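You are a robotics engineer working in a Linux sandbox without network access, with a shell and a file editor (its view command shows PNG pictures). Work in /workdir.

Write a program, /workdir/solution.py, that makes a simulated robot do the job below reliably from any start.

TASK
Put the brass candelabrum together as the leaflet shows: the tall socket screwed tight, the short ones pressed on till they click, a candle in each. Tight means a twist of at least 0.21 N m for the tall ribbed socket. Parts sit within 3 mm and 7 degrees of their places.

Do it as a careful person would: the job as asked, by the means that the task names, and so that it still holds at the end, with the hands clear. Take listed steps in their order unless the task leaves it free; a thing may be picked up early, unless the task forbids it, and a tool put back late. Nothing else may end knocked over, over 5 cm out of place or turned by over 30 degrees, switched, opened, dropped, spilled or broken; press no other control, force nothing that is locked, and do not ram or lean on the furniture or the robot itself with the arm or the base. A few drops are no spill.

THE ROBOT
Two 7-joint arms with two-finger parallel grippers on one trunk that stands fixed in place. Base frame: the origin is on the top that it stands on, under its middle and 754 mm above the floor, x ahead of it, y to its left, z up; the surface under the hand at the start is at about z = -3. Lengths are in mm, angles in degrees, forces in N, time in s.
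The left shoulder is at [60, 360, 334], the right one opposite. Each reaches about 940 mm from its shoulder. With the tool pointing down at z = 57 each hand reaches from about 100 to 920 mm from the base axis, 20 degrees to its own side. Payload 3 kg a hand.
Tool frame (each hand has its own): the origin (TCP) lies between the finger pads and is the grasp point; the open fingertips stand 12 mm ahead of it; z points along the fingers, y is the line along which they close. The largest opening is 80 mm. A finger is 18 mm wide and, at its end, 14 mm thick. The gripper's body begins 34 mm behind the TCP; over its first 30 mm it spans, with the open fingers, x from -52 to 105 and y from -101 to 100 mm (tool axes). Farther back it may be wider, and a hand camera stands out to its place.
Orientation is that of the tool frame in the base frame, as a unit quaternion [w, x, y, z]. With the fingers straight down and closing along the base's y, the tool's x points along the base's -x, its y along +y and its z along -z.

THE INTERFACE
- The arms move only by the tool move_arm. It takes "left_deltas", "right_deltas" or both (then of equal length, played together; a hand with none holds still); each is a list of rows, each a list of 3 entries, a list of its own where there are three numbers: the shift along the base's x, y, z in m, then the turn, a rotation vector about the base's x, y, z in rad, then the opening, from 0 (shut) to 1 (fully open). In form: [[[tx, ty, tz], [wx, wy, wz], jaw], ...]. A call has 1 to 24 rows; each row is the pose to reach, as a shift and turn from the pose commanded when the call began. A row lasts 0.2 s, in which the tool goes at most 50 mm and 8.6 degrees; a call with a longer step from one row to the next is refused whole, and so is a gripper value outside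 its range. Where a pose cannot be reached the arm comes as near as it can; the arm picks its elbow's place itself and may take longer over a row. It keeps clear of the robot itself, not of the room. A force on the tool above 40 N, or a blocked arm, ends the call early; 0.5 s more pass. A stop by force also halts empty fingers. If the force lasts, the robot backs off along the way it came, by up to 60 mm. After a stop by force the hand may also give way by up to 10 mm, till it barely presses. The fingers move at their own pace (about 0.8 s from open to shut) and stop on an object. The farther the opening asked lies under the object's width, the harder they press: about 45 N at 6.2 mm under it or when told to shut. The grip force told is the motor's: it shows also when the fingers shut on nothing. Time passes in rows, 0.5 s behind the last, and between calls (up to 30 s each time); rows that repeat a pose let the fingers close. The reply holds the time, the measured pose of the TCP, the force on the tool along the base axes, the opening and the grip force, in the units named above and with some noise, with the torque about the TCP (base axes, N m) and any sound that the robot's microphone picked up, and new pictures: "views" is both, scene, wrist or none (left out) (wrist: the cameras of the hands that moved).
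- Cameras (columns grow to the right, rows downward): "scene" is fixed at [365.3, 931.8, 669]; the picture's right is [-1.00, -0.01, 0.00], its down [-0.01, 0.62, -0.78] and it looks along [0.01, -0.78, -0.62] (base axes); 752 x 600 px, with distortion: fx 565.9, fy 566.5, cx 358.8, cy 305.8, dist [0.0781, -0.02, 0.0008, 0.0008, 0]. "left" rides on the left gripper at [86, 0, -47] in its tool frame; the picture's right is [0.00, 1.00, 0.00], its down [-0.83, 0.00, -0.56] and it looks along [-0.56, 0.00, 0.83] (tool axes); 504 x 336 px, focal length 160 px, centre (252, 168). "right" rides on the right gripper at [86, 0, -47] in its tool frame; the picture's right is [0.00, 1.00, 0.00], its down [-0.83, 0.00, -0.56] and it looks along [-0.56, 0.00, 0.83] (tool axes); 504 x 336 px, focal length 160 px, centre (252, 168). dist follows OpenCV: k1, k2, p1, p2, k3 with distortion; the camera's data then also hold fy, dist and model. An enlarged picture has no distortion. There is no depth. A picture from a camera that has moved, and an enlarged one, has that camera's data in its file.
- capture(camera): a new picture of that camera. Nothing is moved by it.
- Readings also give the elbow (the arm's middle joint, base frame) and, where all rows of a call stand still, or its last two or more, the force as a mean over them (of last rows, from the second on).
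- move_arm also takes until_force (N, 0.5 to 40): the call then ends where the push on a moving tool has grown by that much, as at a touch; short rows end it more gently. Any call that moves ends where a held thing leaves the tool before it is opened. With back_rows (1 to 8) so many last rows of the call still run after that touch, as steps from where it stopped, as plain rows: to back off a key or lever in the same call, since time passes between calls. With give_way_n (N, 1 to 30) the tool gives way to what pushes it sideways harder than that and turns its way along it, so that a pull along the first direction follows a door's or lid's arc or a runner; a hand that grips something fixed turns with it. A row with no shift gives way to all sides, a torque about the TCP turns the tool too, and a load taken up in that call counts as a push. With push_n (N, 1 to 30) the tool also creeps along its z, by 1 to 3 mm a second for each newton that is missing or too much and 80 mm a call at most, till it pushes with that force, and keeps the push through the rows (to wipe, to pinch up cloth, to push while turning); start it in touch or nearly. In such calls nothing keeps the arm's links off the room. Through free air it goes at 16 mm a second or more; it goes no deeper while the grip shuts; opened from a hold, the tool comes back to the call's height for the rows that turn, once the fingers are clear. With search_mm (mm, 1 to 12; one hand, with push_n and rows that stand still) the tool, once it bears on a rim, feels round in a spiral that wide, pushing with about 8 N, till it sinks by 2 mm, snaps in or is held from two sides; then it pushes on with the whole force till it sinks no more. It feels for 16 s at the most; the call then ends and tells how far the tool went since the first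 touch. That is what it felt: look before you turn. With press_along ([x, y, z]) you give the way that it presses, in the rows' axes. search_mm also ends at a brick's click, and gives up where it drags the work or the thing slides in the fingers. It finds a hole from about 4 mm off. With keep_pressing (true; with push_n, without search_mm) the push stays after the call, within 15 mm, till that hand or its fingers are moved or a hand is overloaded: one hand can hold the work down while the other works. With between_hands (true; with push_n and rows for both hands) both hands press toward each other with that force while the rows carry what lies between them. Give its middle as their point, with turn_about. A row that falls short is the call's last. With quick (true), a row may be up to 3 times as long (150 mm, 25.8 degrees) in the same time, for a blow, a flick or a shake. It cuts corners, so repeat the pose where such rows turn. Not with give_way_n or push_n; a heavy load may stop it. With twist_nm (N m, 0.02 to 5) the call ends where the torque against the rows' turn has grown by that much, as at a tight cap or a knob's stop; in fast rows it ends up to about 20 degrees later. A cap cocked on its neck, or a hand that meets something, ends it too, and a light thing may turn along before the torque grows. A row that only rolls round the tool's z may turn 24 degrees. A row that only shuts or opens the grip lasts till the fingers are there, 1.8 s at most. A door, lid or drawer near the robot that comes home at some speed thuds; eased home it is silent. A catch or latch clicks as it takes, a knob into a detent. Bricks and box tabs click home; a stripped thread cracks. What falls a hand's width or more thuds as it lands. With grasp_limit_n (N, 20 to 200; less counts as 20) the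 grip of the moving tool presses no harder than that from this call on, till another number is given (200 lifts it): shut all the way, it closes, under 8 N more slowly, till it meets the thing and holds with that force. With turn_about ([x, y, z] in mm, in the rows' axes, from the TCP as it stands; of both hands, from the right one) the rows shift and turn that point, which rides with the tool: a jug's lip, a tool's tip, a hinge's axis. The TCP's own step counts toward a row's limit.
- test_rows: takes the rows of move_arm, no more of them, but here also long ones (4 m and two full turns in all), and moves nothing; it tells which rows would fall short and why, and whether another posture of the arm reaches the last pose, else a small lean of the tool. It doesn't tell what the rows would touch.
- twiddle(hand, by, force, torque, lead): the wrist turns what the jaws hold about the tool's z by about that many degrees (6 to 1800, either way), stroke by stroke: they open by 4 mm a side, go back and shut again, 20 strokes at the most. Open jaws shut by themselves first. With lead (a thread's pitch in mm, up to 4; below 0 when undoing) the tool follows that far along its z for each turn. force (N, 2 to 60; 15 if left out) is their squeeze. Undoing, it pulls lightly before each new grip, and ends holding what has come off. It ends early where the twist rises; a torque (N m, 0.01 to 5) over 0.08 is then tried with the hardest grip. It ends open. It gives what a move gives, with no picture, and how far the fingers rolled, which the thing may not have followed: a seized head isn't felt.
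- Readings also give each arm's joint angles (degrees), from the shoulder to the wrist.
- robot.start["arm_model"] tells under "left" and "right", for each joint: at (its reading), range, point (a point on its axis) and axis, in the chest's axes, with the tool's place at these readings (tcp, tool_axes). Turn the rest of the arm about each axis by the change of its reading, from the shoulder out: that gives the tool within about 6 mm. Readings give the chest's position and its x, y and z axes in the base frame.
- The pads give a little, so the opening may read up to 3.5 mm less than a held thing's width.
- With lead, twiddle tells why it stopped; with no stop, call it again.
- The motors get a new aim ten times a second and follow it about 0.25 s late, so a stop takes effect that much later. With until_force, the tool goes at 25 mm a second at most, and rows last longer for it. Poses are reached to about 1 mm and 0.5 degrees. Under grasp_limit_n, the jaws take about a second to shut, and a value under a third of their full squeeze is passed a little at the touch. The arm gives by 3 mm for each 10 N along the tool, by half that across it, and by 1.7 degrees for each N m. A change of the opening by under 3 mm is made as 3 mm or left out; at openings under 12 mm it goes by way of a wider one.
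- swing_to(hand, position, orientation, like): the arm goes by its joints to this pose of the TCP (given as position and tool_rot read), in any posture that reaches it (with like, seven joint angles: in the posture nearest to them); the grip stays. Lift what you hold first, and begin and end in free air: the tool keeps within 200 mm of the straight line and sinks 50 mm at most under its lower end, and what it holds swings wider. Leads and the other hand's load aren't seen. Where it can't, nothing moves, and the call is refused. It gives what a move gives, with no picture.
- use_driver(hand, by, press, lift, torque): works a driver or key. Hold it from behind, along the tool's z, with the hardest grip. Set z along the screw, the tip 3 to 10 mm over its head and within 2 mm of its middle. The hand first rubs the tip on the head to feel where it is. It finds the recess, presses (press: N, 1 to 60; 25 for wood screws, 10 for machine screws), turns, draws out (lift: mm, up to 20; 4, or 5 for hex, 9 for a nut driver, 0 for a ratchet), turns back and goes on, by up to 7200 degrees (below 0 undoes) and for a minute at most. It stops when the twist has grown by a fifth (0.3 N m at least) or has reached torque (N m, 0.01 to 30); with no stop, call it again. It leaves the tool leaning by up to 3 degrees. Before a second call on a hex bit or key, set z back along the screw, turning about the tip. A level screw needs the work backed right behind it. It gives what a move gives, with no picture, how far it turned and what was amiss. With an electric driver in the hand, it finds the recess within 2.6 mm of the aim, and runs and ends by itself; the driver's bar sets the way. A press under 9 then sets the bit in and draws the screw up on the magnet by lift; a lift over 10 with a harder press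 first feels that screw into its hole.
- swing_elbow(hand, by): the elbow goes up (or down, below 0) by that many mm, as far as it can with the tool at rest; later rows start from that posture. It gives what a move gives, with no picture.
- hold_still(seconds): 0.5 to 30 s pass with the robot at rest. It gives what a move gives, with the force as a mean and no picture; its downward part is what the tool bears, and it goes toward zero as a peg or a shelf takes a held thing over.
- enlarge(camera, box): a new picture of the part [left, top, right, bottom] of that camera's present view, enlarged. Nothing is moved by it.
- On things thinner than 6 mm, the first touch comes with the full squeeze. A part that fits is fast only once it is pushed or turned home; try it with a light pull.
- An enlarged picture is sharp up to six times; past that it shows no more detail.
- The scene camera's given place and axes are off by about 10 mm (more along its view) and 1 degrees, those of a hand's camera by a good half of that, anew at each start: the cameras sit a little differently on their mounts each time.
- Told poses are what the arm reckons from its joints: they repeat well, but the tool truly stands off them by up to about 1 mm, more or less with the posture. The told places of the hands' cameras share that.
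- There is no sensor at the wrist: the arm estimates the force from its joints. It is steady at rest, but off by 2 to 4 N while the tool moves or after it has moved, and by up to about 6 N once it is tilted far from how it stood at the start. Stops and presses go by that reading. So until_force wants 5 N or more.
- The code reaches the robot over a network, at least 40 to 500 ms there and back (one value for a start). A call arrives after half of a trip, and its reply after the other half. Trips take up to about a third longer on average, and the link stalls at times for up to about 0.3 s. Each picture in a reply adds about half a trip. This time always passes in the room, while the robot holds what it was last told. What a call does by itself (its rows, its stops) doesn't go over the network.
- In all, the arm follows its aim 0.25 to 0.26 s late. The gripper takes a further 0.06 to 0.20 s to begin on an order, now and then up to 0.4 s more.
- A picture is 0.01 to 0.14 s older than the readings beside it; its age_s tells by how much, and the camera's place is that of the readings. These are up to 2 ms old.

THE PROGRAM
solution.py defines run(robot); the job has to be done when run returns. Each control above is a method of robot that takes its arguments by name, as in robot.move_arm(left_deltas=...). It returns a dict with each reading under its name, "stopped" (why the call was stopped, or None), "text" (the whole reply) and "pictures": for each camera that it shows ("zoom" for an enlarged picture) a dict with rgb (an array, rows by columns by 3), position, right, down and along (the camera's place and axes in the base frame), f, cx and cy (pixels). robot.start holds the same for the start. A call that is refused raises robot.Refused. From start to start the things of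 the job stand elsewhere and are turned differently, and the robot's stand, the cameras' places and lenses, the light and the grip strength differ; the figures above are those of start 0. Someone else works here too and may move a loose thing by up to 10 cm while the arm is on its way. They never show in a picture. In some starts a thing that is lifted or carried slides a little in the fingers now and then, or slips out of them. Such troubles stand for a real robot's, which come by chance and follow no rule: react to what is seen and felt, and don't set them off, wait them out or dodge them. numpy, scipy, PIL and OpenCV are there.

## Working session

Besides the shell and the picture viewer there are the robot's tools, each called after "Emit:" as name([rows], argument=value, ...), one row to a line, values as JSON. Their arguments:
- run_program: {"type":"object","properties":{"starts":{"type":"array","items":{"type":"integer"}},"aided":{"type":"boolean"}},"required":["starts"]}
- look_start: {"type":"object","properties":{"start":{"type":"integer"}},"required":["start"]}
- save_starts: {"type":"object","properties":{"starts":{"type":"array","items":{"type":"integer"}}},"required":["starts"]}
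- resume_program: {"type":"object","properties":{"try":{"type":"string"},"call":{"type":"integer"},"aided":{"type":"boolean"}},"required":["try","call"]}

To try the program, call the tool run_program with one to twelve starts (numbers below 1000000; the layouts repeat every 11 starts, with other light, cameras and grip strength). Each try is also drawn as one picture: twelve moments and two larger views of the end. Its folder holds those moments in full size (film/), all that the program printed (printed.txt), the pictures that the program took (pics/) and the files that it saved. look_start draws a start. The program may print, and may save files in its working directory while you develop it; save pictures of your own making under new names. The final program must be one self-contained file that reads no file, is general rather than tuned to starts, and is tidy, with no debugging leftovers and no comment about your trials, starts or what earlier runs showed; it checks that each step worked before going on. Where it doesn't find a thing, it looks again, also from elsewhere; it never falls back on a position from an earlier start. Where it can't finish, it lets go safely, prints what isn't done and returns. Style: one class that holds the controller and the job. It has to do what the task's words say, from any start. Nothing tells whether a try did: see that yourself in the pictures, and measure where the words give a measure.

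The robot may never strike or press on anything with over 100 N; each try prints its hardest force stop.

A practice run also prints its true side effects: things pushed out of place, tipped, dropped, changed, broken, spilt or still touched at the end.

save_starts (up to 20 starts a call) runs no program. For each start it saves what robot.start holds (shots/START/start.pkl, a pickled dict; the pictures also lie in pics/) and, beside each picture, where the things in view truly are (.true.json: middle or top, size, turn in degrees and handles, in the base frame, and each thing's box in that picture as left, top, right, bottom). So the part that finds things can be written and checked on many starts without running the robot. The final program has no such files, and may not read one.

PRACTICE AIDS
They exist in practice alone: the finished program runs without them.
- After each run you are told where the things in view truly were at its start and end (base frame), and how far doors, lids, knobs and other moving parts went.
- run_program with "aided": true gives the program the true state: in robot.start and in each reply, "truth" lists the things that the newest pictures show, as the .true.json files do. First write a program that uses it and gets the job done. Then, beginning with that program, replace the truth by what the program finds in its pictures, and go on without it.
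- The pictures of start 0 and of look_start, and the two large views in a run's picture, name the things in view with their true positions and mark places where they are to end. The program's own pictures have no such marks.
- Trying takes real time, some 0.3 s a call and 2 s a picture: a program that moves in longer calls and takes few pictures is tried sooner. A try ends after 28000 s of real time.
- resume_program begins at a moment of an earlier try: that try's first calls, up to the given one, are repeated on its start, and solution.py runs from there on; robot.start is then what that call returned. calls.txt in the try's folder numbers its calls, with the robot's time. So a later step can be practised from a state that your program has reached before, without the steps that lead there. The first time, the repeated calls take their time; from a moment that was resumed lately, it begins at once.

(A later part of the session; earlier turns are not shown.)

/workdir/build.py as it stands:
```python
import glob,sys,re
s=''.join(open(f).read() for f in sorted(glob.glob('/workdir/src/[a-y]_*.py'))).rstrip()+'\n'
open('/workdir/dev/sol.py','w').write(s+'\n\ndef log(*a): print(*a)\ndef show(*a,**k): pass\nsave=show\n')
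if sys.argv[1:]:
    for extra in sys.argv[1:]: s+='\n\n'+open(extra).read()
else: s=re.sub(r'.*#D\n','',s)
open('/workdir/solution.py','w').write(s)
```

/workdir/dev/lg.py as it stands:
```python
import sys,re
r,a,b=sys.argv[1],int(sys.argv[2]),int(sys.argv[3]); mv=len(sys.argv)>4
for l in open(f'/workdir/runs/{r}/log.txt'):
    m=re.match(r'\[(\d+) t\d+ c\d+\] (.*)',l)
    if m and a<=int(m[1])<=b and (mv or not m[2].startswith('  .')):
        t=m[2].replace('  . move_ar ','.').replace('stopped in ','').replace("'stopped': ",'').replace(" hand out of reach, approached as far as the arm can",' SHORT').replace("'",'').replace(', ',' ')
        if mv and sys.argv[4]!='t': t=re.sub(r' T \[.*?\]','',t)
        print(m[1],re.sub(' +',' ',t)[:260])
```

```bash
cd /workdir; for s in 54 47; do python3 dev/lg.py 055_start$s 64 3000 | grep -v -E "identify.* (pan|arm|ball|socket|column) |refit|bring|identify.*candle 0\.[0-3]" | cut -c1-170 | head -40; done
```

```text
73 doubt [ 8. -174. 5.47] 0.93
73 accepted
85 doubt [251. 648. 5.27] 0.84
94 doubt [242. 453. 15.27] 0.82
94 accepted
105 doubt [ 227. -237. 15.47] 0.78
105 accepted
116 doubt [305. 342. 15.27] 0.75
116 accepted
125 doubt [317. 429. 15.27] 0.74
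125 accepted
134 doubt [545. 417. 5.27] 0.58
143 doubt [470. 279. 5.27] 0.58
143 plan candle left 2.1 [ 284.58 -232.79 89.44] z [ 0. -0. -1.] x [ 0.7 0.72 -0. ] lean 0 to [355.8 84.75 132.26] [-0. 0. 1.]
155 ===== dropped
181 identify [ 218.9 -260.9 15.47] candle 0.43 [ 195.93 -296.41 20.26] [-0.96 0.28 0.03] False
181 identify [ 197.9 -218.9 15.47] candle 0.41 [ 202.52 -243.36 17.86] [1. 0.09 0. ] False
181 identify [ 344.9 -113.9 15.47] candle 0.63 [345.68 -89.55 46.13] [-0.01 0.01 1. ] False
193 doubt [ 344.9 -110.9 15.47] 0.48
249 gone candle [345.68 -89.55 46.13]
249 identify [ 140. -300. 5.47] candle 0.45 [ 111.33 -284.95 10.09] [ 0.97 -0.25 -0.04] False
249 identify [-28. 144. 5.47] candle 0.40 [ -2.84 113.83 7.71] [0.24 0.97 0. ] False
249 identify [464. 378. 15.27] candle 0.45 [465.3 405.01 14.83] [-0.25 -0.97 0.01] False
249 identify [221. 414. 15.27] candle 0.40 [199.9 435.79 8. ] [ 0.25 0.97 -0. ] False
249 identify [473. 420. 15.27] candle 0.44 [465.22 404.9 15.27] [-0.25 -0.97 0.02] False
249 identify [404. 324. 15.27] candle 0.42 [438.66 288.5 15.26] [0.23 0.97 0.05] False
249 identify [356. 507. 15.27] candle 0.41 [366.89 537.21 6.78] [ 0.97 -0.21 -0.11] False
249 identify [ 47. -147. 5.47] candle 0.41 [ 42.87 -186.91 7.99] [-0.24 -0.97 0. ] False
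249 identify [ 29. -510. 5.47] candle 0.40 [ 41.7 -510.23 8.06] [-0.97 0.23 0. ] False
249 identify [131. 510. 5.27] candle 0.45 [ 92.84 499.04 3.99] [-0.22 -0.98 0.05] False
249 identify [125. 630. 5.27] candle 0.45 [127.63 607.15 9.08] [-0.27 -0.96 -0.03] False
249 identify [ 86. -240. 15.47] candle 0.41 [ 86.14 -278.78 8.72] [-0.97 0.25 -0. ] False
249 identify [ -28. -234. 5.47] candle 0.48 [ -10.41 -238.79 7.97] [ 0.97 -0.24 -0. ] False
249 identify [ 68. 528. 5.27] candle 0.45 [ 92.96 499.06 4.17] [-0.21 -0.98 0.05] False
249 identify [ 68. -474. 5.47] candle 0.40 [ 44.07 -510.38 7.98] [-0.97 0.25 -0. ] False
249 identify [110. 567. 5.27] candle 0.44 [122.44 589.83 8.06] [-0.25 -0.97 -0. ] False
249 identify [ 95. 567. 5.27] candle 0.44 [123.2 592.66 8.06] [-0.24 -0.97 -0. ] False
258 doubt [ 140. -300. 5.47] 0.80
258 identify [ 140. -300. 5.47] candle 0.52 [ 111.16 -286.01 7.72] [ 0.97 -0.24 -0. ] False
258 identify [ 140. -300. 5.47] candle 0.42 [ 127.76 -278.35 43.19] [-0.46 -0.18 -0.87] True
70 doubt [ 128. -225. 2.39] 0.87
70 accepted
81 doubt [284. 420. 11.71] 0.71
81 accepted
81 plan candle right 2.0 [408.8 -76.87 87.03] z [-0. -0. -1.] x [-0.01 -1. 0. ] lean 0 to [389.3 151.29 128.89] [ 0. -0. 1.]
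95 ===== dropped
121 identify [202.9 -67.5 12.39] candle 0.41 [215.41 -36.14 11.67] [-1. 0.01 0. ] False
121 identify [ 148.9 -277.5 2.39] candle 0.46 [ 149.21 -314.89 6.35] [-0. -1. -0.] False
121 identify [166.9 -55.5 2.39] candle 0.41 [146.76 -56.83 14.09] [-1. -0. 0.] False
121 identify [166.9 -79.5 2.39] candle 0.41 [146.76 -56.83 14.09] [-1. -0. 0.] False
121 identify [304.9 -70.5 12.39] candle 0.67 [ 317.51 -109.73 54.76] [-0. 0. 1.] False
121 missing []
121 plan candle left 2.6 [ 317.45 -109.72 86.91] z [ 0. -0. -1.] x [-0.26 0.97 -0. ] lean 0 to [389.3 151.29 128.89] [ 0. -0. 1.]
133 GOT IT
135 grip [0.87 0.8 0.48] [-0.98 -0.18 -0.56 0.05 -1.16 0. ]
141 grip [0.84 0.78 0.79] [ 0.5 -0.15 -0.37 -0.16 -0.16 -0. ]
143 down [0.02 0.25 0.14 0.05 0.18 0.08]
145 plan candle left 2.2 [ 306.72 -284.35 86.59] z [ 0. -0. -1.] x [-0.71 0.71 -0. ] lean 0 to [389.3 151.29 128.89] [ 0. -0. 1.]
158 ===== dropped
183 foot 0.68 [-0.31 0.61 -0.34]
207 identify [330.7 4.7 2.39] candle 0.80 [330.46 7.51 44.15] [-0. -0. 1.] False
207 missing []
207 plan candle right 1.8 [330.45 7.5 76.3 ] z [ 0. 0. -1.] x [-0.5 -0.87 -0. ] lean 0 to [389.3 151.29 128.89] [ 0. -0. 1.]
218 GOT IT
220 grip [0.89 0.82 0.84] [-0.71 0.42 -0.13 -0.13 -1.52 -0. ]
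226 grip [0.89 0.84 0.85] [-0.21 0.31 -0.16 -0.02 0. -0. ]
228 down [-0.05 0.11 0.4 0.16 0.1 -0.41]
```

```bash
cd /workdir && python3 build.py && wc -l solution.py && ls src runs | tail -40 && python3 dev/lg.py 055_start54 155 260 | head -120
```

```text
1701 solution.py
038_start28
039_start44
039_start46
039_start47
039_start48
039_start49
039_start50
039_start51
039_start52
039_start53
039_start54
040_start48
043_start49
044_start49
045_start49
046_start49
047_start49
048_start49
049_start49
050_start49
051_start49
052_start134
052_start48
053_start48
054_start48
055_start47
055_start54

src:
a_head.py
b_shapes.py
c_vision.py
d_arms.py
e_job.py
f_control.py
g_seeing.py
h_survey.py
i_search.py
j_hands.py
k_job.py
155 ===== dropped
181 identify [ 218.9 -260.9 15.47] candle 0.43 [ 195.93 -296.41 20.26] [-0.96 0.28 0.03] False
181 identify [ 233.9 -260.9 15.47] candle 0.00 [ 272.67 -283.38 58.27] [-0. -0. 1.] False
181 identify [ 197.9 -218.9 15.47] candle 0.41 [ 202.52 -243.36 17.86] [1. 0.09 0. ] False
181 identify [260.9 -50.9 15.47] candle 0.14 [278.9 -30.9 17.35] [ 0.97 -0.26 0. ] False
181 identify [143.9 18.1 5.47] candle 0.38 [171.64 -2.42 9.58] [ 0.97 -0.25 -0. ] False
181 identify [131.9 18.1 5.47] candle 0.37 [160.78 0.48 9.37] [-0.97 0.25 -0. ] False
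181 identify [ 344.9 -113.9 15.47] candle 0.63 [345.68 -89.55 46.13] [-0.01 0.01 1. ] False
181 identify [ 188.9 -209.9 15.47] column 0.06 [ 214.9 -193.9 42. ] [ 0. -0. -1.] False
181 identify [ 212.9 -215.9 15.47] column 0.00 [ 230.9 -223.9 42. ] [0. 0. 1.] False
181 identify [ 62.9 -62.9 5.47] column 0.09 [ 92.9 -66.9 32. ] [0. 0. 1.] False
181 identify [ 356.9 -179.9 5.47] column 0.11 [ 354.9 -171.9 24.51] [ 1. -0. -0.04] False
181 identify [ 344.9 -260.9 5.47] column 0.06 [ 326.9 -244.9 32. ] [ 0. -0. -1.] False
181 identify [125.9 -11.9 15.47] column 0.10 [155.9 12.1 14.51] [ 0.97 -0.26 -0.04] False
181 identify [ 119.9 -260.9 15.47] column 0.02 [ 135.9 -280.9 32. ] [0. 0. 1.] False
181 identify [ 62.9 -227.9 15.47] column 0.08 [ 64.9 -223.9 24.51] [-0.97 -0.26 -0.04] False
193 doubt [ 344.9 -110.9 15.47] 0.48
193 identify [ 344.9 -110.9 15.47] column 0.00 [326.09 -86.61 30.95] [0.02 0.02 1. ] False
193 identify [ 344.9 -110.9 15.47] column 0.09 [ 358.4 -129.8 60.59] [0. 0.85 0.53] True
249 gone candle [345.68 -89.55 46.13]
249 identify [ 191. -213. 15.47] candle 0.26 [ 213.69 -250.74 17.7 ] [-0.51 -0.86 -0. ] False
249 identify [296. 282. 15.27] candle 0.06 [334. 308. 47.] [0. 0. 1.] False
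249 identify [ -28. -165. 5.47] candle 0.14 [ -42. -167. 7.35] [-0.26 -0.97 0. ] False
249 identify [323. 276. 15.27] candle 0.13 [361. 304. 57.] [0. 0. 1.] False
249 identify [ 140. -300. 5.47] candle 0.45 [ 111.33 -284.95 10.09] [ 0.97 -0.25 -0.04] False
249 identify [ 227. -276. 15.47] candle 0.11 [ 263. -302. 57.] [0. 0. 1.] False
249 identify [ 185. -279. 15.47] candle 0.10 [ 151. -301. 57.] [0. 0. 1.] False
249 identify [245. 486. 15.27] candle 0.15 [209. 452. 17.35] [-0.26 -0.97 0. ] False
249 identify [452. 489. 15.27] candle 0.12 [422. 451. 47.] [0. 0. 1.] False
249 identify [485. 477. 15.27] candle 0.14 [473. 439. 47.] [0. 0. 1.] False
249 identify [386. 258. 15.27] candle 0.12 [416. 272. 57.] [0. 0. 1.] False
249 identify [260. -48. 15.47] candle 0.32 [253.19 -22.17 7.47] [ 0.97 -0.25 0. ] False
249 identify [290. 438. 15.27] candle 0.10 [302. 458. 17.35] [0.5 0.87 0. ] False
249 identify [-28. 144. 5.47] candle 0.40 [ -2.84 113.83 7.71] [0.24 0.97 0. ] False
249 identify [206. 303. 15.27] candle 0.08 [196. 281. 57.] [0. 0. 1.] False
249 identify [431. 246. 15.27] candle 0.12 [415. 274. 57.] [0. 0. 1.] False
249 identify [299. -54. 15.47] candle 0.18 [261. -24. 7.35] [ 0.97 -0.26 0. ] False
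249 identify [464. 378. 15.27] candle 0.45 [465.3 405.01 14.83] [-0.25 -0.97 0.01] False
249 identify [ 53. -243. 15.47] candle 0.39 [ 90.7 -280.1 8.54] [ 0.97 -0.24 -0. ] False
249 identify [317. 375. 15.27] candle 0.12 [355. 343. 17.35] [-0.26 -0.97 0. ] False
249 identify [ 251. -171. 15.47] candle 0.34 [ 290.85 -141.13 57.78] [-0. 0. 1.] False
249 identify [-28. 678. 5.27] candle 0.36 [-13.47 680.4 7.56] [ 0.25 0.97 -0. ] False
249 identify [254. 294. 15.27] candle 0.04 [278. 310. 57.] [0. 0. 1.] False
249 identify [413. 375. 15.27] candle 0.35 [449.41 343.23 16.39] [-0.25 -0.97 0.04] False
249 identify [221. 414. 15.27] candle 0.40 [199.9 435.79 8. ] [ 0.25 0.97 -0. ] False
249 identify [473. 420. 15.27] candle 0.44 [465.22 404.9 15.27] [-0.25 -0.97 0.02] False
249 identify [446. 315. 15.27] candle 0.34 [437.69 287.88 18.02] [ 0.24 0.97 -0. ] False
249 identify [404. 324. 15.27] candle 0.42 [438.66 288.5 15.26] [0.23 0.97 0.05] False
249 identify [356. 507. 15.27] candle 0.41 [366.89 537.21 6.78] [ 0.97 -0.21 -0.11] False
249 identify [326. 498. 15.27] candle 0.13 [362. 534. 17.35] [ 0.97 -0.26 0. ] False
249 identify [362. 432. 15.27] candle 0.09 [324. 418. 57.] [0. 0. 1.] False
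249 identify [251. 627. 5.27] candle 0.34 [256.01 651.83 7.61] [-0.44 -0.9 -0. ] False
249 identify [431. 420. 15.27] candle 0.38 [463.98 403.77 18.13] [-0.24 -0.97 -0. ] False
249 identify [119. -6. 15.47] candle 0.10 [145. 2. 47.] [0. 0. 1.] False
249 identify [476. 690. 5.27] candle 0.36 [450.38 699.17 5.46] [ 0.95 -0.29 0.06] False
249 identify [116. -18. 15.47] candle 0.28 [155.74 2.21 7.8 ] [ 0.97 -0.24 -0. ] False
249 identify [503. 690. 5.27] candle 0.14 [469. 696. 7.35] [-0.97 0.26 0. ] False
249 identify [260. 663. 5.27] candle 0.14 [256. 651. 7.35] [0.26 0.97 0. ] False
249 identify [143. -93. 15.47] candle 0.07 [107. -69. 57.] [0. 0. 1.] False
249 identify [206. -39. 15.47] candle 0.30 [201.65 -8.97 6.51] [-0.97 0.24 0.04] False
249 identify [ 176. -123. 15.47] candle 0.10 [ 214. -161. 17.35] [ 0. -1. 0.] False
249 identify [ 47. -147. 5.47] candle 0.41 [ 42.87 -186.91 7.99] [-0.24 -0.97 0. ] False
249 identify [ 29. -510. 5.47] candle 0.40 [ 41.7 -510.23 8.06] [-0.97 0.23 0. ] False
249 identify [548. 243. 5.27] candle 0.30 [510.46 265.78 7.02] [ 0.96 -0.27 0. ] False
249 identify [479. 297. 5.27] candle 0.08 [441. 263. 57.] [0. 0. 1.] False
249 identify [131. 510. 5.27] candle 0.45 [ 92.84 499.04 3.99] [-0.22 -0.98 0.05] False
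249 identify [539. 417. 5.27] candle 0.30 [541.8 387.78 7.28] [ 0.96 -0.27 -0. ] False
249 identify [143. 162. 5.27] candle 0.10 [179. 134. 7.35] [0. 1. 0.] False
249 identify [ 548. -510. 5.47] candle 0.12 [ 532. -488. 7.35] [-0.97 0.26 0. ] False
249 identify [443. 648. 5.27] candle 0.10 [445. 672. 7.35] [ 0.97 -0.26 0. ] False
249 identify [125. 630. 5.27] candle 0.45 [127.63 607.15 9.08] [-0.27 -0.96 -0.03] False
249 identify [ 20. 216. 5.27] candle 0.39 [ 27.44 214.36 5.75] [-0.21 -0.98 0.06] False
249 identify [176. 597. 5.27] candle 0.14 [214. 575. 7.35] [-0.97 0.26 0. ] False
249 identify [ 221. -369. 5.47] candle 0.10 [ 229. -407. 7.35] [ 0.97 -0.26 0. ] False
249 identify [134. 120. 5.47] candle 0.08 [138. 110. 7.35] [ 1. -0. 0.] False
249 identify [ 86. -240. 15.47] candle 0.41 [ 86.14 -278.78 8.72] [-0.97 0.25 -0. ] False
249 identify [356. 690. 5.27] candle 0.14 [352. 722. 7.35] [ 0.97 -0.26 0. ] False
249 identify [71. 60. 5.47] candle 0.07 [89. 94. 47.] [0. 0. 1.] False
249 identify [ 266. -357. 5.47] candle 0.13 [ 234. -319. 7.35] [-0.97 0.26 0. ] False
249 identify [ -28. -234. 5.47] candle 0.48 [ -10.41 -238.79 7.97] [ 0.97 -0.24 -0. ] False
249 identify [ 68. 528. 5.27] candle 0.45 [ 92.96 499.06 4.17] [-0.21 -0.98 0.05] False
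249 identify [323. 690. 5.27] candle 0.14 [285. 712. 7.35] [ 0.97 -0.26 0. ] False
249 identify [548. 375. 5.27] candle 0.14 [540. 387. 7.35] [ 0.97 -0.26 0. ] False
249 identify [ 353. -456. 5.47] candle 0.37 [ 345.15 -452.93 3.53] [ 0.97 -0.2 0.1 ] False
249 identify [467. 141. 5.27] candle 0.14 [485. 155. 7.35] [-0.97 0.26 0. ] False
249 identify [512. 126. 5.27] candle 0.13 [502. 144. 7.35] [-0.97 0.26 0. ] False
249 identify [320. 636. 5.27] candle 0.10 [284. 640. 7.35] [0.71 0.71 0. ] False
249 identify [239. 213. 5.27] candle 0.14 [271. 209. 7.35] [ 0.97 -0.26 0. ] False
249 identify [ 59. 117. 5.47] candle 0.12 [ 35. 137. 7.35] [-0.26 -0.97 0. ] False
249 identify [203. 216. 5.27] candle 0.12 [181. 236. 7.35] [ 0.97 -0.26 0. ] False
249 identify [194. 636. 5.27] candle 0.10 [158. 626. 7.35] [-0.26 -0.97 0. ] False
249 identify [ -1. 537. 5.27] candle 0.11 [ 13. 507. 7.35] [0.26 0.97 0. ] False
249 identify [188. 3. 5.47] candle 0.06 [160. 37. 47.] [0. 0. 1.] False
249 identify [ 203. -321. 5.47] candle 0.09 [ 189. -287. 47.] [0. 0. 1.] False
249 identify [377. 609. 5.27] candle 0.05 [343. 601. 7.35] [-0.97 0.26 0. ] False
249 identify [ 68. -474. 5.47] candle 0.40 [ 44.07 -510.38 7.98] [-0.97 0.25 -0. ] False
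249 identify [ 215. -336. 5.47] candle 0.39 [ 214.26 -312.43 7.49] [ 0.97 -0.24 0. ] False
249 identify [188. 48. 5.47] candle 0.09 [196. 62. 47.] [0. 0. 1.] False
249 identify [164. 504. 5.27] candle 0.15 [174. 512. 7.35] [-0.97 0.26 0. ] False
249 identify [ 65. 612. 5.27] candle 0.35 [ 83.86 647.74 7.75] [ 0.29 0.96 -0. ] False
249 identify [110. 567. 5.27] candle 0.44 [122.44 589.83 8.06] [-0.25 -0.97 -0. ] False
249 identify [ 359. -345. 5.47] candle 0.12 [ 331. -355. 7.35] [ 0.97 -0.26 0. ] False
249 identify [ 95. 567. 5.27] candle 0.44 [123.2 592.66 8.06] [-0.24 -0.97 -0. ] False
249 identify [ 47. 594. 5.27] candle 0.33 [ 76.51 623.71 7.88] [-0.29 -0.96 0. ] False
249 identify [191. 537. 5.27] candle 0.36 [173.11 510.35 4.25] [-0.97 0.25 -0. ] False
249 identify [ 53. 630. 5.27] candle 0.36 [ 82.91 640.3 9.24] [ 0.24 0.97 -0.06] False
249 identify [512. 609. 5.27] candle 0.07 [518. 605. 7.35] [-0.97 0.26 0. ] False
249 identify [371. 27. 5.47] candle 0.08 [373. 59. 7.35] [ 0.87 -0.5 0. ] False
249 identify [251. 645. 5.27] column 0.51 [252.55 625.75 14.14] [ 0.36 0.93 -0.04] False
249 identify [542. 417. 5.27] column 0.14 [520. 421. 14.51] [ 0.97 -0.26 -0.04] False
249 identify [470. 279. 5.27] column 0.11 [488. 279. 14.51] [ 0.87 -0.5 -0.04] False
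249 identify [548. 240. 5.27] column 0.06 [572. 266. 14.51] [ 0.5 0.87 -0.04] False
249 identify [245. 534. 15.27] column 0.12 [215. 522. 14.51] [ 0.26 0.97 -0.04] False
249 identify [503. 129. 5.27] column 0.07 [487. 117. 14.51] [ 0. -1. -0.04] False
249 identify [518. 132. 5.27] column 0.07 [494. 118. 14.51] [ 0. -1. -0.04] False
249 identify [ 218. -189. 15.47] column 0.08 [ 196. -219. 42.] [ 0. -0. -1.] False
249 identify [122. -6. 15.47] column 0.08 [110. -14. 32.] [0. 0. 1.] False
249 identify [476. 138. 5.27] column 0.07 [486. 118. 14.51] [ 0. -1. -0.04] False
249 identify [ 95. -483. 5.47] column 0.09 [ 119. -471. 14.51] [-0.97 0.26 -0.04] False
249 identify [ 89. 642. 5.27] column 0.06 [119. 612. 14.51] [-0.26 -0.97 -0.04] False
```

```bash
cd /workdir && cat dev/t_x.py && cat dev/dbg.py && ls runs/055_start54 runs/055_start54/dbg | head -80
```

```text
def run(robot):
    LIMIT[:] = 900, 1500
    a = Assembler(Spy(robot))
    def go():
        a.survey()
        seat = make_seat('candle', a.foot, frame((100, 0, 135)), 24); seat.targets = [seat.pose]
        for share in (0.3, 0.8):
            arm = a.fetch(seat); a.withdraw(arm)
            a.glide(arm, shifted(arm.pose, 60 * Z))
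            p = a.trays[1].pose[:3, 3] * (1 - share) + share * (a.foot.pose[:3, 3] + (40, -60, 0))
            a.glide(arm, shifted(arm.pose, (p - arm.pose[:3, 3]) * (1, 1, 0)))
            arm.held = None; a.set_jaw(arm, 40)
            keep = [i for i in a.loose if i.kind == 'candle']; a.built += keep; a.loose = [i for i in a.loose if i not in keep]
            save(a, 'dropped'); a.recover(arm.pose[:3, 3])
            log('missing', a.missing())
            arm = a.persist(a.fetch, seat); log('GOT IT'); a.withdraw(arm); a.measure_grip(arm); a.empty_hands()
    guarded(go)
import pickle, time, os, sys, traceback
np.set_printoptions(precision=2, suppress=True, linewidth=250, legacy="1.25")
LIMIT = [2200, 3600]; _T0 = time.time()
_L = open('log.txt', 'w'); _N = [0, 0.0, 0]
def log(*a): print('[%d t%.0f c%.0f]' % (_N[0], _N[1], time.process_time()), *a, file=_L, flush=True)
def bare(v): return Record(**{k: x for k, x in vars(v).items() if k not in ('arm', 'fields', 'blinds')}, hand=v.arm.name, blinds=[(b.kind, b.pose) for b in v.blinds])
def show(tag, views, group, others=(), within=None):
    os.makedirs('dbg', exist_ok=True); ims = []
    for view in views:
        im = np.clip(view.rgb * 1.3, 0, 255).astype(np.uint8)
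        for it in group:
            s = scan_edges(it, view, list(others) + list(group), 1.0, within)
            if not s: continue
            u, v, _ = project(view, s.points)
            for a, b, c in zip(u, v, support(s)): cv2.circle(im, (int(a * 16), int(b * 16)), 14, (0, 255, 0) if c > .4 else (255, 0, 255), -1, cv2.LINE_AA, 4)
        ims.append(im)
    if not ims: return
    h = max(i.shape[0] for i in ims); _N[2] += 1
    name = 'dbg/%04d_%03d_%s' % (_N[0], _N[2], tag.replace(' ', '_'))
    cv2.imwrite(name + '.jpg', np.hstack([np.pad(i, ((0, h - len(i)), (0, 0), (0, 0))) for i in ims])[..., ::-1])
    if h < 400: pickle.dump(dict(views=[Record(**dict(vars(bare(v)), rgb=cv2.imencode('.jpg', v.rgb, [1, 97])[1])) for v in views], group=[(t.kind, t.pose) for t in group], others=[(t.kind, t.pose) for t in others], within=within), open(name + '.pkl', 'wb'))
class Spy:
    def __init__(s, r): s.r = r; s.start = r.start; s.Refused = r.Refused; s.truth = r.start.get('truth')
    def __getattr__(s, name):
        def f(**k):
            if time.process_time() > LIMIT[0] or time.time() - _T0 > LIMIT[1]: raise SystemExit('time cap')
            try: r = getattr(s.r, name)(**k)
            except s.Refused as e: log('REFUSED', name, e); raise
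            finally: _N[0] += 1
            _N[1] = r.get('time_s', _N[1])
            e = {a: str(b).split('; the commanded')[0].replace('the force on the tool changed by as much as was asked', 'touch') for a, b in r.items() if not a.startswith(('left_', 'right_', 'chest')) and a not in ('text', 'truth', 'pictures', 'time_s') and not a.startswith('stopped in') and 'times;' not in a and 'allow' not in a and a != 'stops so far' and b is not None}
            h = k.get('hand') or ('left' if 'left_deltas' in k else 'right')
            if h + '_position' in r:
                rows = k.get(h + '_deltas', [])
                log('  .', name[:7], h[0], len(rows), {a: b for a, b in k.items() if 'deltas' not in a and a != 'hand'} or '', r[h + '_position'], 'F', r[h + '_force'], 'T', r[h + '_ft_torque'], 'o', r[h + '_opening'], r[h + '_grasp_force'], np.round(r[h + '_joint angles']).astype(int), e or '')
            elif name == 'test_rows' and any('short' in a for a in e): log('  . test', str(e)[:200])
            return r
        return f
log({k: v for k, v in os.environ.items() if 'THREADS' in k})
def save(a, tag):
    os.makedirs('state', exist_ok=True); log('=====', tag)
    pickle.dump({k: v for k, v in vars(a).items() if k != 'robot'}, open('state/%04d.pkl' % _N[0], 'wb'))
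def restore(robot, pattern):
    import glob
    j = np.r_[robot.start['left_joint angles'], robot.start['right_joint angles']]
    S = [(f, pickle.load(open(f, 'rb'))) for f in glob.glob('/workdir/runs/%s.pkl' % pattern)]
    f, d = min(S, key=lambda s: np.abs(np.r_[s[1]['arms'][0].joints, s[1]['arms'][1].joints] - j).sum())
    a = Assembler.__new__(Assembler); a.seat = None; a.tried = []; a.searched = []; vars(a).update(d); a.robot = Spy(robot); a.read(robot.start); log('restored', f); _N[0] = int(f[-8:-4])
    for i in a.things(): i.form = SHAPES[i.kind]
    return a
def guarded(f):
    try: f()
    except Exception as e: log(traceback.format_exc()); raise SystemExit(repr(e))
runs/055_start54:
calls.txt
dbg
film
film.png
log.txt
pics
printed.txt
solution.py
state

runs/055_start54/dbg:
0063_001_furniture.jpg
0073_002_doubt.jpg
0073_002_doubt.pkl
0085_003_doubt.jpg
0085_003_doubt.pkl
0094_004_doubt.jpg
0094_004_doubt.pkl
0105_005_doubt.jpg
0105_005_doubt.pkl
0116_006_doubt.jpg
0116_006_doubt.pkl
0125_007_doubt.jpg
0125_007_doubt.pkl
0134_008_doubt.jpg
0134_008_doubt.pkl
0143_009_doubt.jpg
0143_009_doubt.pkl
0148_010_take_candle.jpg
0148_010_take_candle.pkl
0193_011_doubt.jpg
0193_011_doubt.pkl
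0193_012_review.jpg
0258_013_doubt.jpg
0258_013_doubt.pkl
0269_014_doubt.jpg
0269_014_doubt.pkl
0287_015_doubt.jpg
0287_015_doubt.pkl
0296_016_doubt.jpg
0296_016_doubt.pkl
0308_017_doubt.jpg
0308_017_doubt.pkl
0319_018_doubt.jpg
0319_018_doubt.pkl
0341_019_doubt.jpg
0341_019_doubt.pkl
0359_020_doubt.jpg
0359_020_doubt.pkl
0371_021_doubt.jpg
0371_021_doubt.pkl
0381_022_doubt.jpg
0381_022_doubt.pkl
0392_023_doubt.jpg
0392_023_doubt.pkl
0392_024_review.jpg
0429_025_doubt.jpg
0429_025_doubt.pkl
0438_026_doubt.jpg
0438_026_doubt.pkl
0448_027_doubt.jpg
0448_027_doubt.pkl
0468_028_doubt.jpg
0468_028_doubt.pkl
0477_029_doubt.jpg
0477_029_doubt.pkl
0496_030_doubt.jpg
0496_030_doubt.pkl
0505_031_doubt.jpg
0505_031_doubt.pkl
0514_032_doubt.jpg
0514_032_doubt.pkl
0514_033_review.jpg
0550_034_doubt.jpg
0550_034_doubt.pkl
0559_035_doubt.jpg
0559_035_doubt.pkl
0572_036_doubt.jpg
0572_036_doubt.pkl
```

View /workdir/runs/055_start54/film.png

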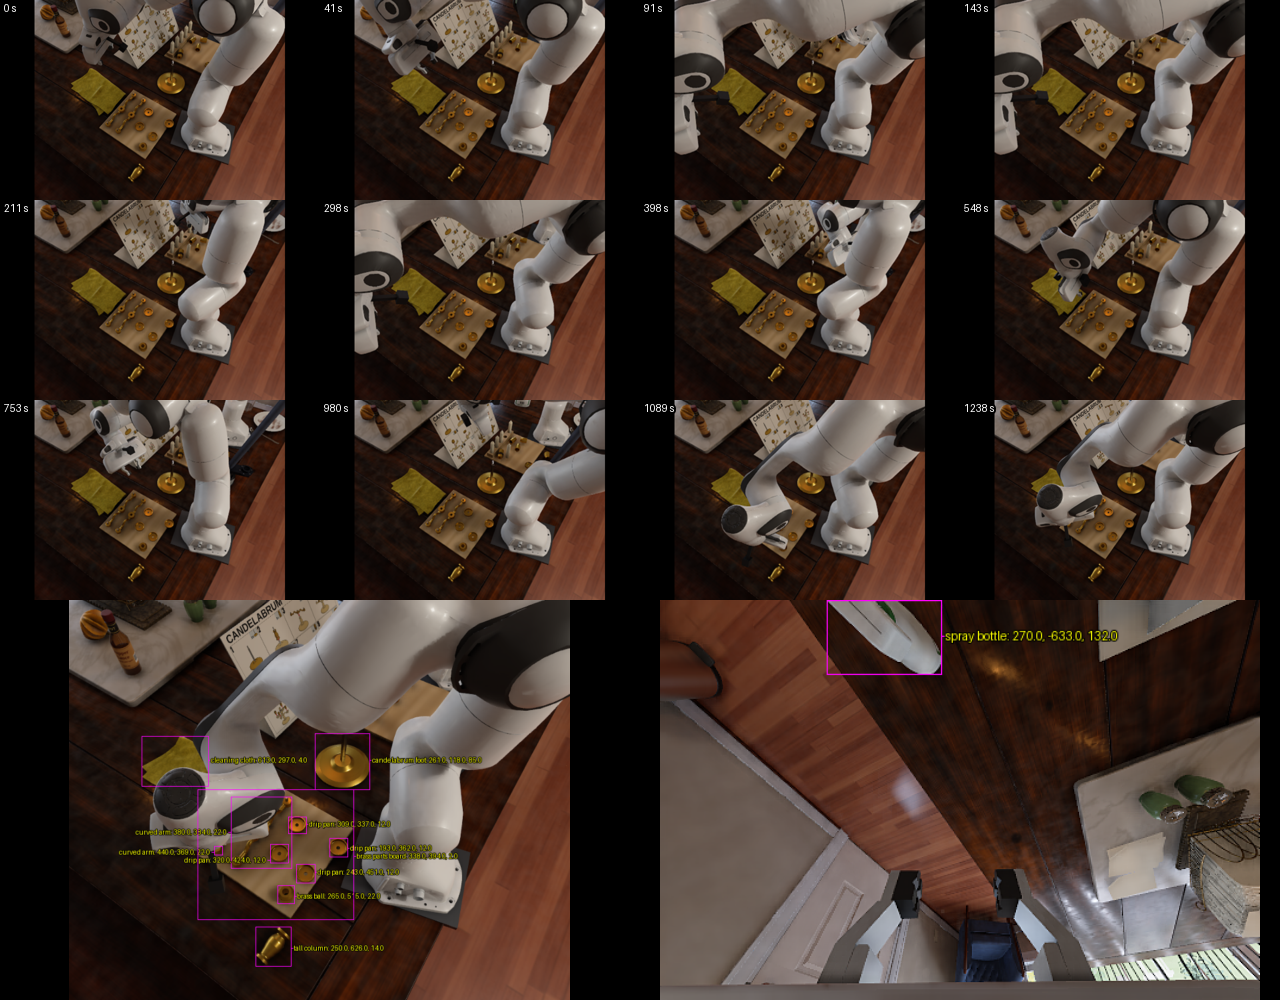

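```bash
cd /workdir && cat src/i_search.py
```

```text
    def screens(self, *but):
        """The things that can hide a part."""
        return [item for item in self.things(*but) if item.kind not in FLAT + ("clutter", "arm guard")]

    def showing(self, views, point, *but):
        """Those of the views in which nothing hides a point."""
        return [view for view in views if project(view, point)[2]
                and not hidden(point[None], view.pose[:3, 3], self.screens(*but) + view.blinds)[0]]

    def ground(self, places):
        """The height of the table or tray under each place."""
        gaps = np.array([np.abs(carry(inverse(tray.pose), places))[..., :2].max(-1) for tray in self.trays])
        heights = np.array([tray.pose[2, 3] for tray in self.trays])
        return heights[gaps.argmin(0)] + SHAPES["tray"].height * (gaps.min(0) < SHAPES["tray"].radius)

    def missing(self, kinds=PARTS):
        known = [item.kind for item in self.loose + self.built + [arm.held for arm in self.arms if arm.held]]
        return [kind for kind in kinds if known.count(kind) < PARTS[kind].count]

    def forget(self, *items):
        """Drops loose parts from what is known; to be believed again they have to show more clearly."""
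        self.loose = [item for item in self.loose if item not in items]
        self.searched += [middle(item) for item in items]

    def refit(self, item, views, *but):
        """Corrects the pose of a loose part by the views, and gives the share of its edges that they bear out."""
        others = self.screens(item, *but)
        score = fit([item], views, others, (4, 2, 1), (3, 3, 1.5), (5, 5, 8))
        place = np.r_[middle(item)[:2], self.ground(middle(item))]
        for tilt in PARTS[item.kind].rests:
            flat = resting(item.kind, place, tilt, heading(item.pose[:3, 2]) + 90)
            if angle_between(flat[:3, 2], item.pose[:3, 2]) < 5 and abs(flat[2, 3] - item.pose[2, 3]) < 3:
                item.pose = flat @ turn(Z, heading(item.pose[:3, 0] @ flat[:3, :3]))
                return fit([item], views, others, (1.5, 1), (2, 2, 0.5), (0.1, 0.1, 3))
        return score

    def identify(self, place, views, kinds, spread=0, propped=False):
        """The missing part of one of these kinds that best fits what the views show near a place, with its score.

        It may lie spread mm aside. A propped part may lie at any tilt, on an edge or on another thing.
        """
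        views = sorted(self.showing(views, place + 10 * Z), key=lambda view: apart(view.pose, frame(place)))[:4]
        if len(views) < 2:
            return Record(score=0.35)
        heights = set(np.round(self.ground(place + lattice((20, 20, 0), 20))))
        found = []
        for kind in self.missing(kinds):
            grain, reach = (2.5, 20) if propped or kind == "arm" else (1.8, 9 + 0.6 * SHAPES[kind].half.max())
            offsets = lattice([max(reach, spread)] * 2 + [14 * propped], grain + 0.2) + 11 * propped * Z
            astride, fallen = kind in ("ball", "pan") and len(heights) > 1, kind == "arm" and (spread or propped)
            for tilt in (*PARTS[kind].rests, *(ROLLS if fallen else range(10, 180, 16) if propped else [24] * astride)):
                yaws = range(0, 360 if tilt else 180, 3 if kind == "arm" else 15 if tilt % 180 else 360)
                guesses = [thing(kind, resting(kind, np.r_[place[:2], z], tilt, yaw)) for z in heights for yaw in yaws]
                found += best_matches(guesses, views[:3], (), offsets, grain)[:2]
            for size in (1, 0.5, 0.25) if fallen else ():
                first = max((item for item in found if item.kind == kind), key=lambda item: item.score)
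                guesses = [thing(kind, first.pose @ nudged(np.eye(4), np.r_[0, 0, 0, size * angles]))
                           for angles in lattice((1, 1, 1), 1) * np.radians((16, 3, 3))]
                found += best_matches(guesses, views[:3], (), size * lattice((6, 6, 6), 2), 1.5 + size)[:1]
        enough = max(0.3, max(item.score for item in found) - 0.2)
        for item in found:
            item.score = (item.score + 3 * self.refit(item, views)) / 4 if item.score > enough else item.score / 2
            item.score += allowance(item)
            item.score *= room(middle(item), self.screens() + self.trays) > item.form.half.min() - 4
        best = max(found, key=lambda item: item.score)
        log("identify", place, best.kind, "%.2f" % best.score, middle(best), best.pose[:3, 2], propped)  #D
        return best

    def search(self, views, centre, reach, plain=()):
        """Notes the missing parts that lie within reach of a place; doubtful spots are looked at from close by.

        Parts of the plain kinds are also sought where nothing stands out by its colour.
        """
        grid = centre + lattice(reach, 3).reshape(2 * (reach[0] // 3) + 1, -1, 3)
        grid[..., 2] = self.ground(grid) + 8
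        spots = [Record(place=place, kinds=kinds, promise=tint, spread=0)
                 for kinds in (["candle"], [kind for kind in PARTS if kind != "candle"]) if self.missing(kinds)
                 for tint, place in blobs(views, grid, self.screens(), "candle" in kinds)]
        tiles = sorted(grid[16::33, 16::33].reshape(-1, 3), key=lambda place: np.linalg.norm(place - centre))
        spots += [Record(place=place, kinds=plain, promise=0, spread=52) for place in tiles]

        def is_open(spot):
            return self.missing(spot.kinds) and room(spot.place, self.screens()) > 8

        for spot in filter(is_open, spots):
            item = self.identify(spot.place, views, spot.kinds, spot.spread)
            if spot.spread and item.score > 0.45:
                spot.place = middle(item)
            distrust = 0.12 * sum(np.linalg.norm((spot.place - place)[:2]) < 20 for place in self.searched)
            spot.promise += item.score - distrust
            if item.score > 0.6 + distrust:
                self.loose.append(item)
        doubts = sorted((spot for spot in spots if spot.promise > 0.45), key=lambda spot: -spot.promise)
        for spot in islice(filter(is_open, doubts), 5 + 3 * len(self.missing())):
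            self.searched.append(spot.place)
            sights = self.close_ups(spot.place, 200 if self.missing(["arm", "candle"]) else 110)
            near = next(sights, [])
            log("doubt", spot.place, "%.2f" % spot.promise)  #D
            item = self.identify(spot.place, near, spot.kinds)
            if item.score < 0.62:
                item = self.identify(spot.place, near, spot.kinds, propped=True)
            show("doubt", near, [item] * hasattr(item, "pose"), self.screens())  #D
            if item.score > 0.62 or item.score > 0.47 and self.refit(item, next(sights, [])) + allowance(item) > 0.47:
                log("accepted")  #D
                self.loose.append(item)
                self.searched.pop()

    def viewpoints(self, place, floor=150):
        """Takes a hand to one view of a place after another, each from another side, and yields its arm there."""
        arm = min(self.arms, key=lambda arm: (not arm.held, abs(arm.model.point[0, 1] - place[1]) + 200 * arm.resting))
        tools = [pointing((0, 0, 0), yaw, tilt) for yaw in range(0, 360, 30) for tilt in (-15, 5, 30, 55)]
        aims = [CAMERA @ turn(X, angle) @ frame(far * Z) for angle in (0, 20) for far in (170, 220, 300, 400)]
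        tools = np.array([shifted(tool, place - (tool @ aim)[:3, 3]) for tool in tools for aim in aims])
        sights = (tools @ CAMERA)[:, :3, 3] - place
        ring = place + lattice((30, 30, 0), 30) + 10 * Z
        cost = self.ease(arm, tools, self.bulk(arm) + (0, 0, 0, 20)) + np.linalg.norm(sights, axis=1) / 100
        cost += [8 * hidden(ring, place + sight, self.screens()).mean() + 2 * unit(sight)[2] for sight in sights]
        cost[tools[:, 2, 3] < floor] = np.inf
        while np.isfinite(cost.min()):
            best = cost.argmin()
            if self.travel(arm, tools[best]):
                self.tried.append(arm.pose)
                yield arm
                cost += np.maximum(45 - angle_between(sights, sights[best]), 0) / 6
            cost[best] = np.inf

    def look_around(self, place, floor=150):
        """Panoramas of a place from three sides."""
        return [self.panorama(arm) for arm in islice(self.viewpoints(place, floor), 3)]

    def close_ups(self, place, span):
        """Yields pairs of enlarged views of a place, from up to three sides."""
        for arm in islice(self.viewpoints(place), 3):
            yield self.glances(arm, place, span)

    def review(self, centre, reach=(170, 170, 0), views=None, plain=("arm",)):
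        """Forgets the loose parts near a place that are no longer there, and searches there for what is missing."""
        views = views or self.look_around(np.r_[centre[:2], self.ground(centre)])
        for item in list(self.loose):
            point = middle(item)
            good = self.showing(views, point, item)
            if len(good) > 1 and (np.abs(point - centre) < reach)[:2].all() and self.refit(item, good) < 0.42:
                log("gone", item.kind, point)  #D
                self.loose.remove(item)
        self.search(views, centre, reach, plain)
        show("review", views[:2], self.loose, self.screens())  #D
```

View /workdir/runs/055_start54/dbg/0193_012_review.jpg

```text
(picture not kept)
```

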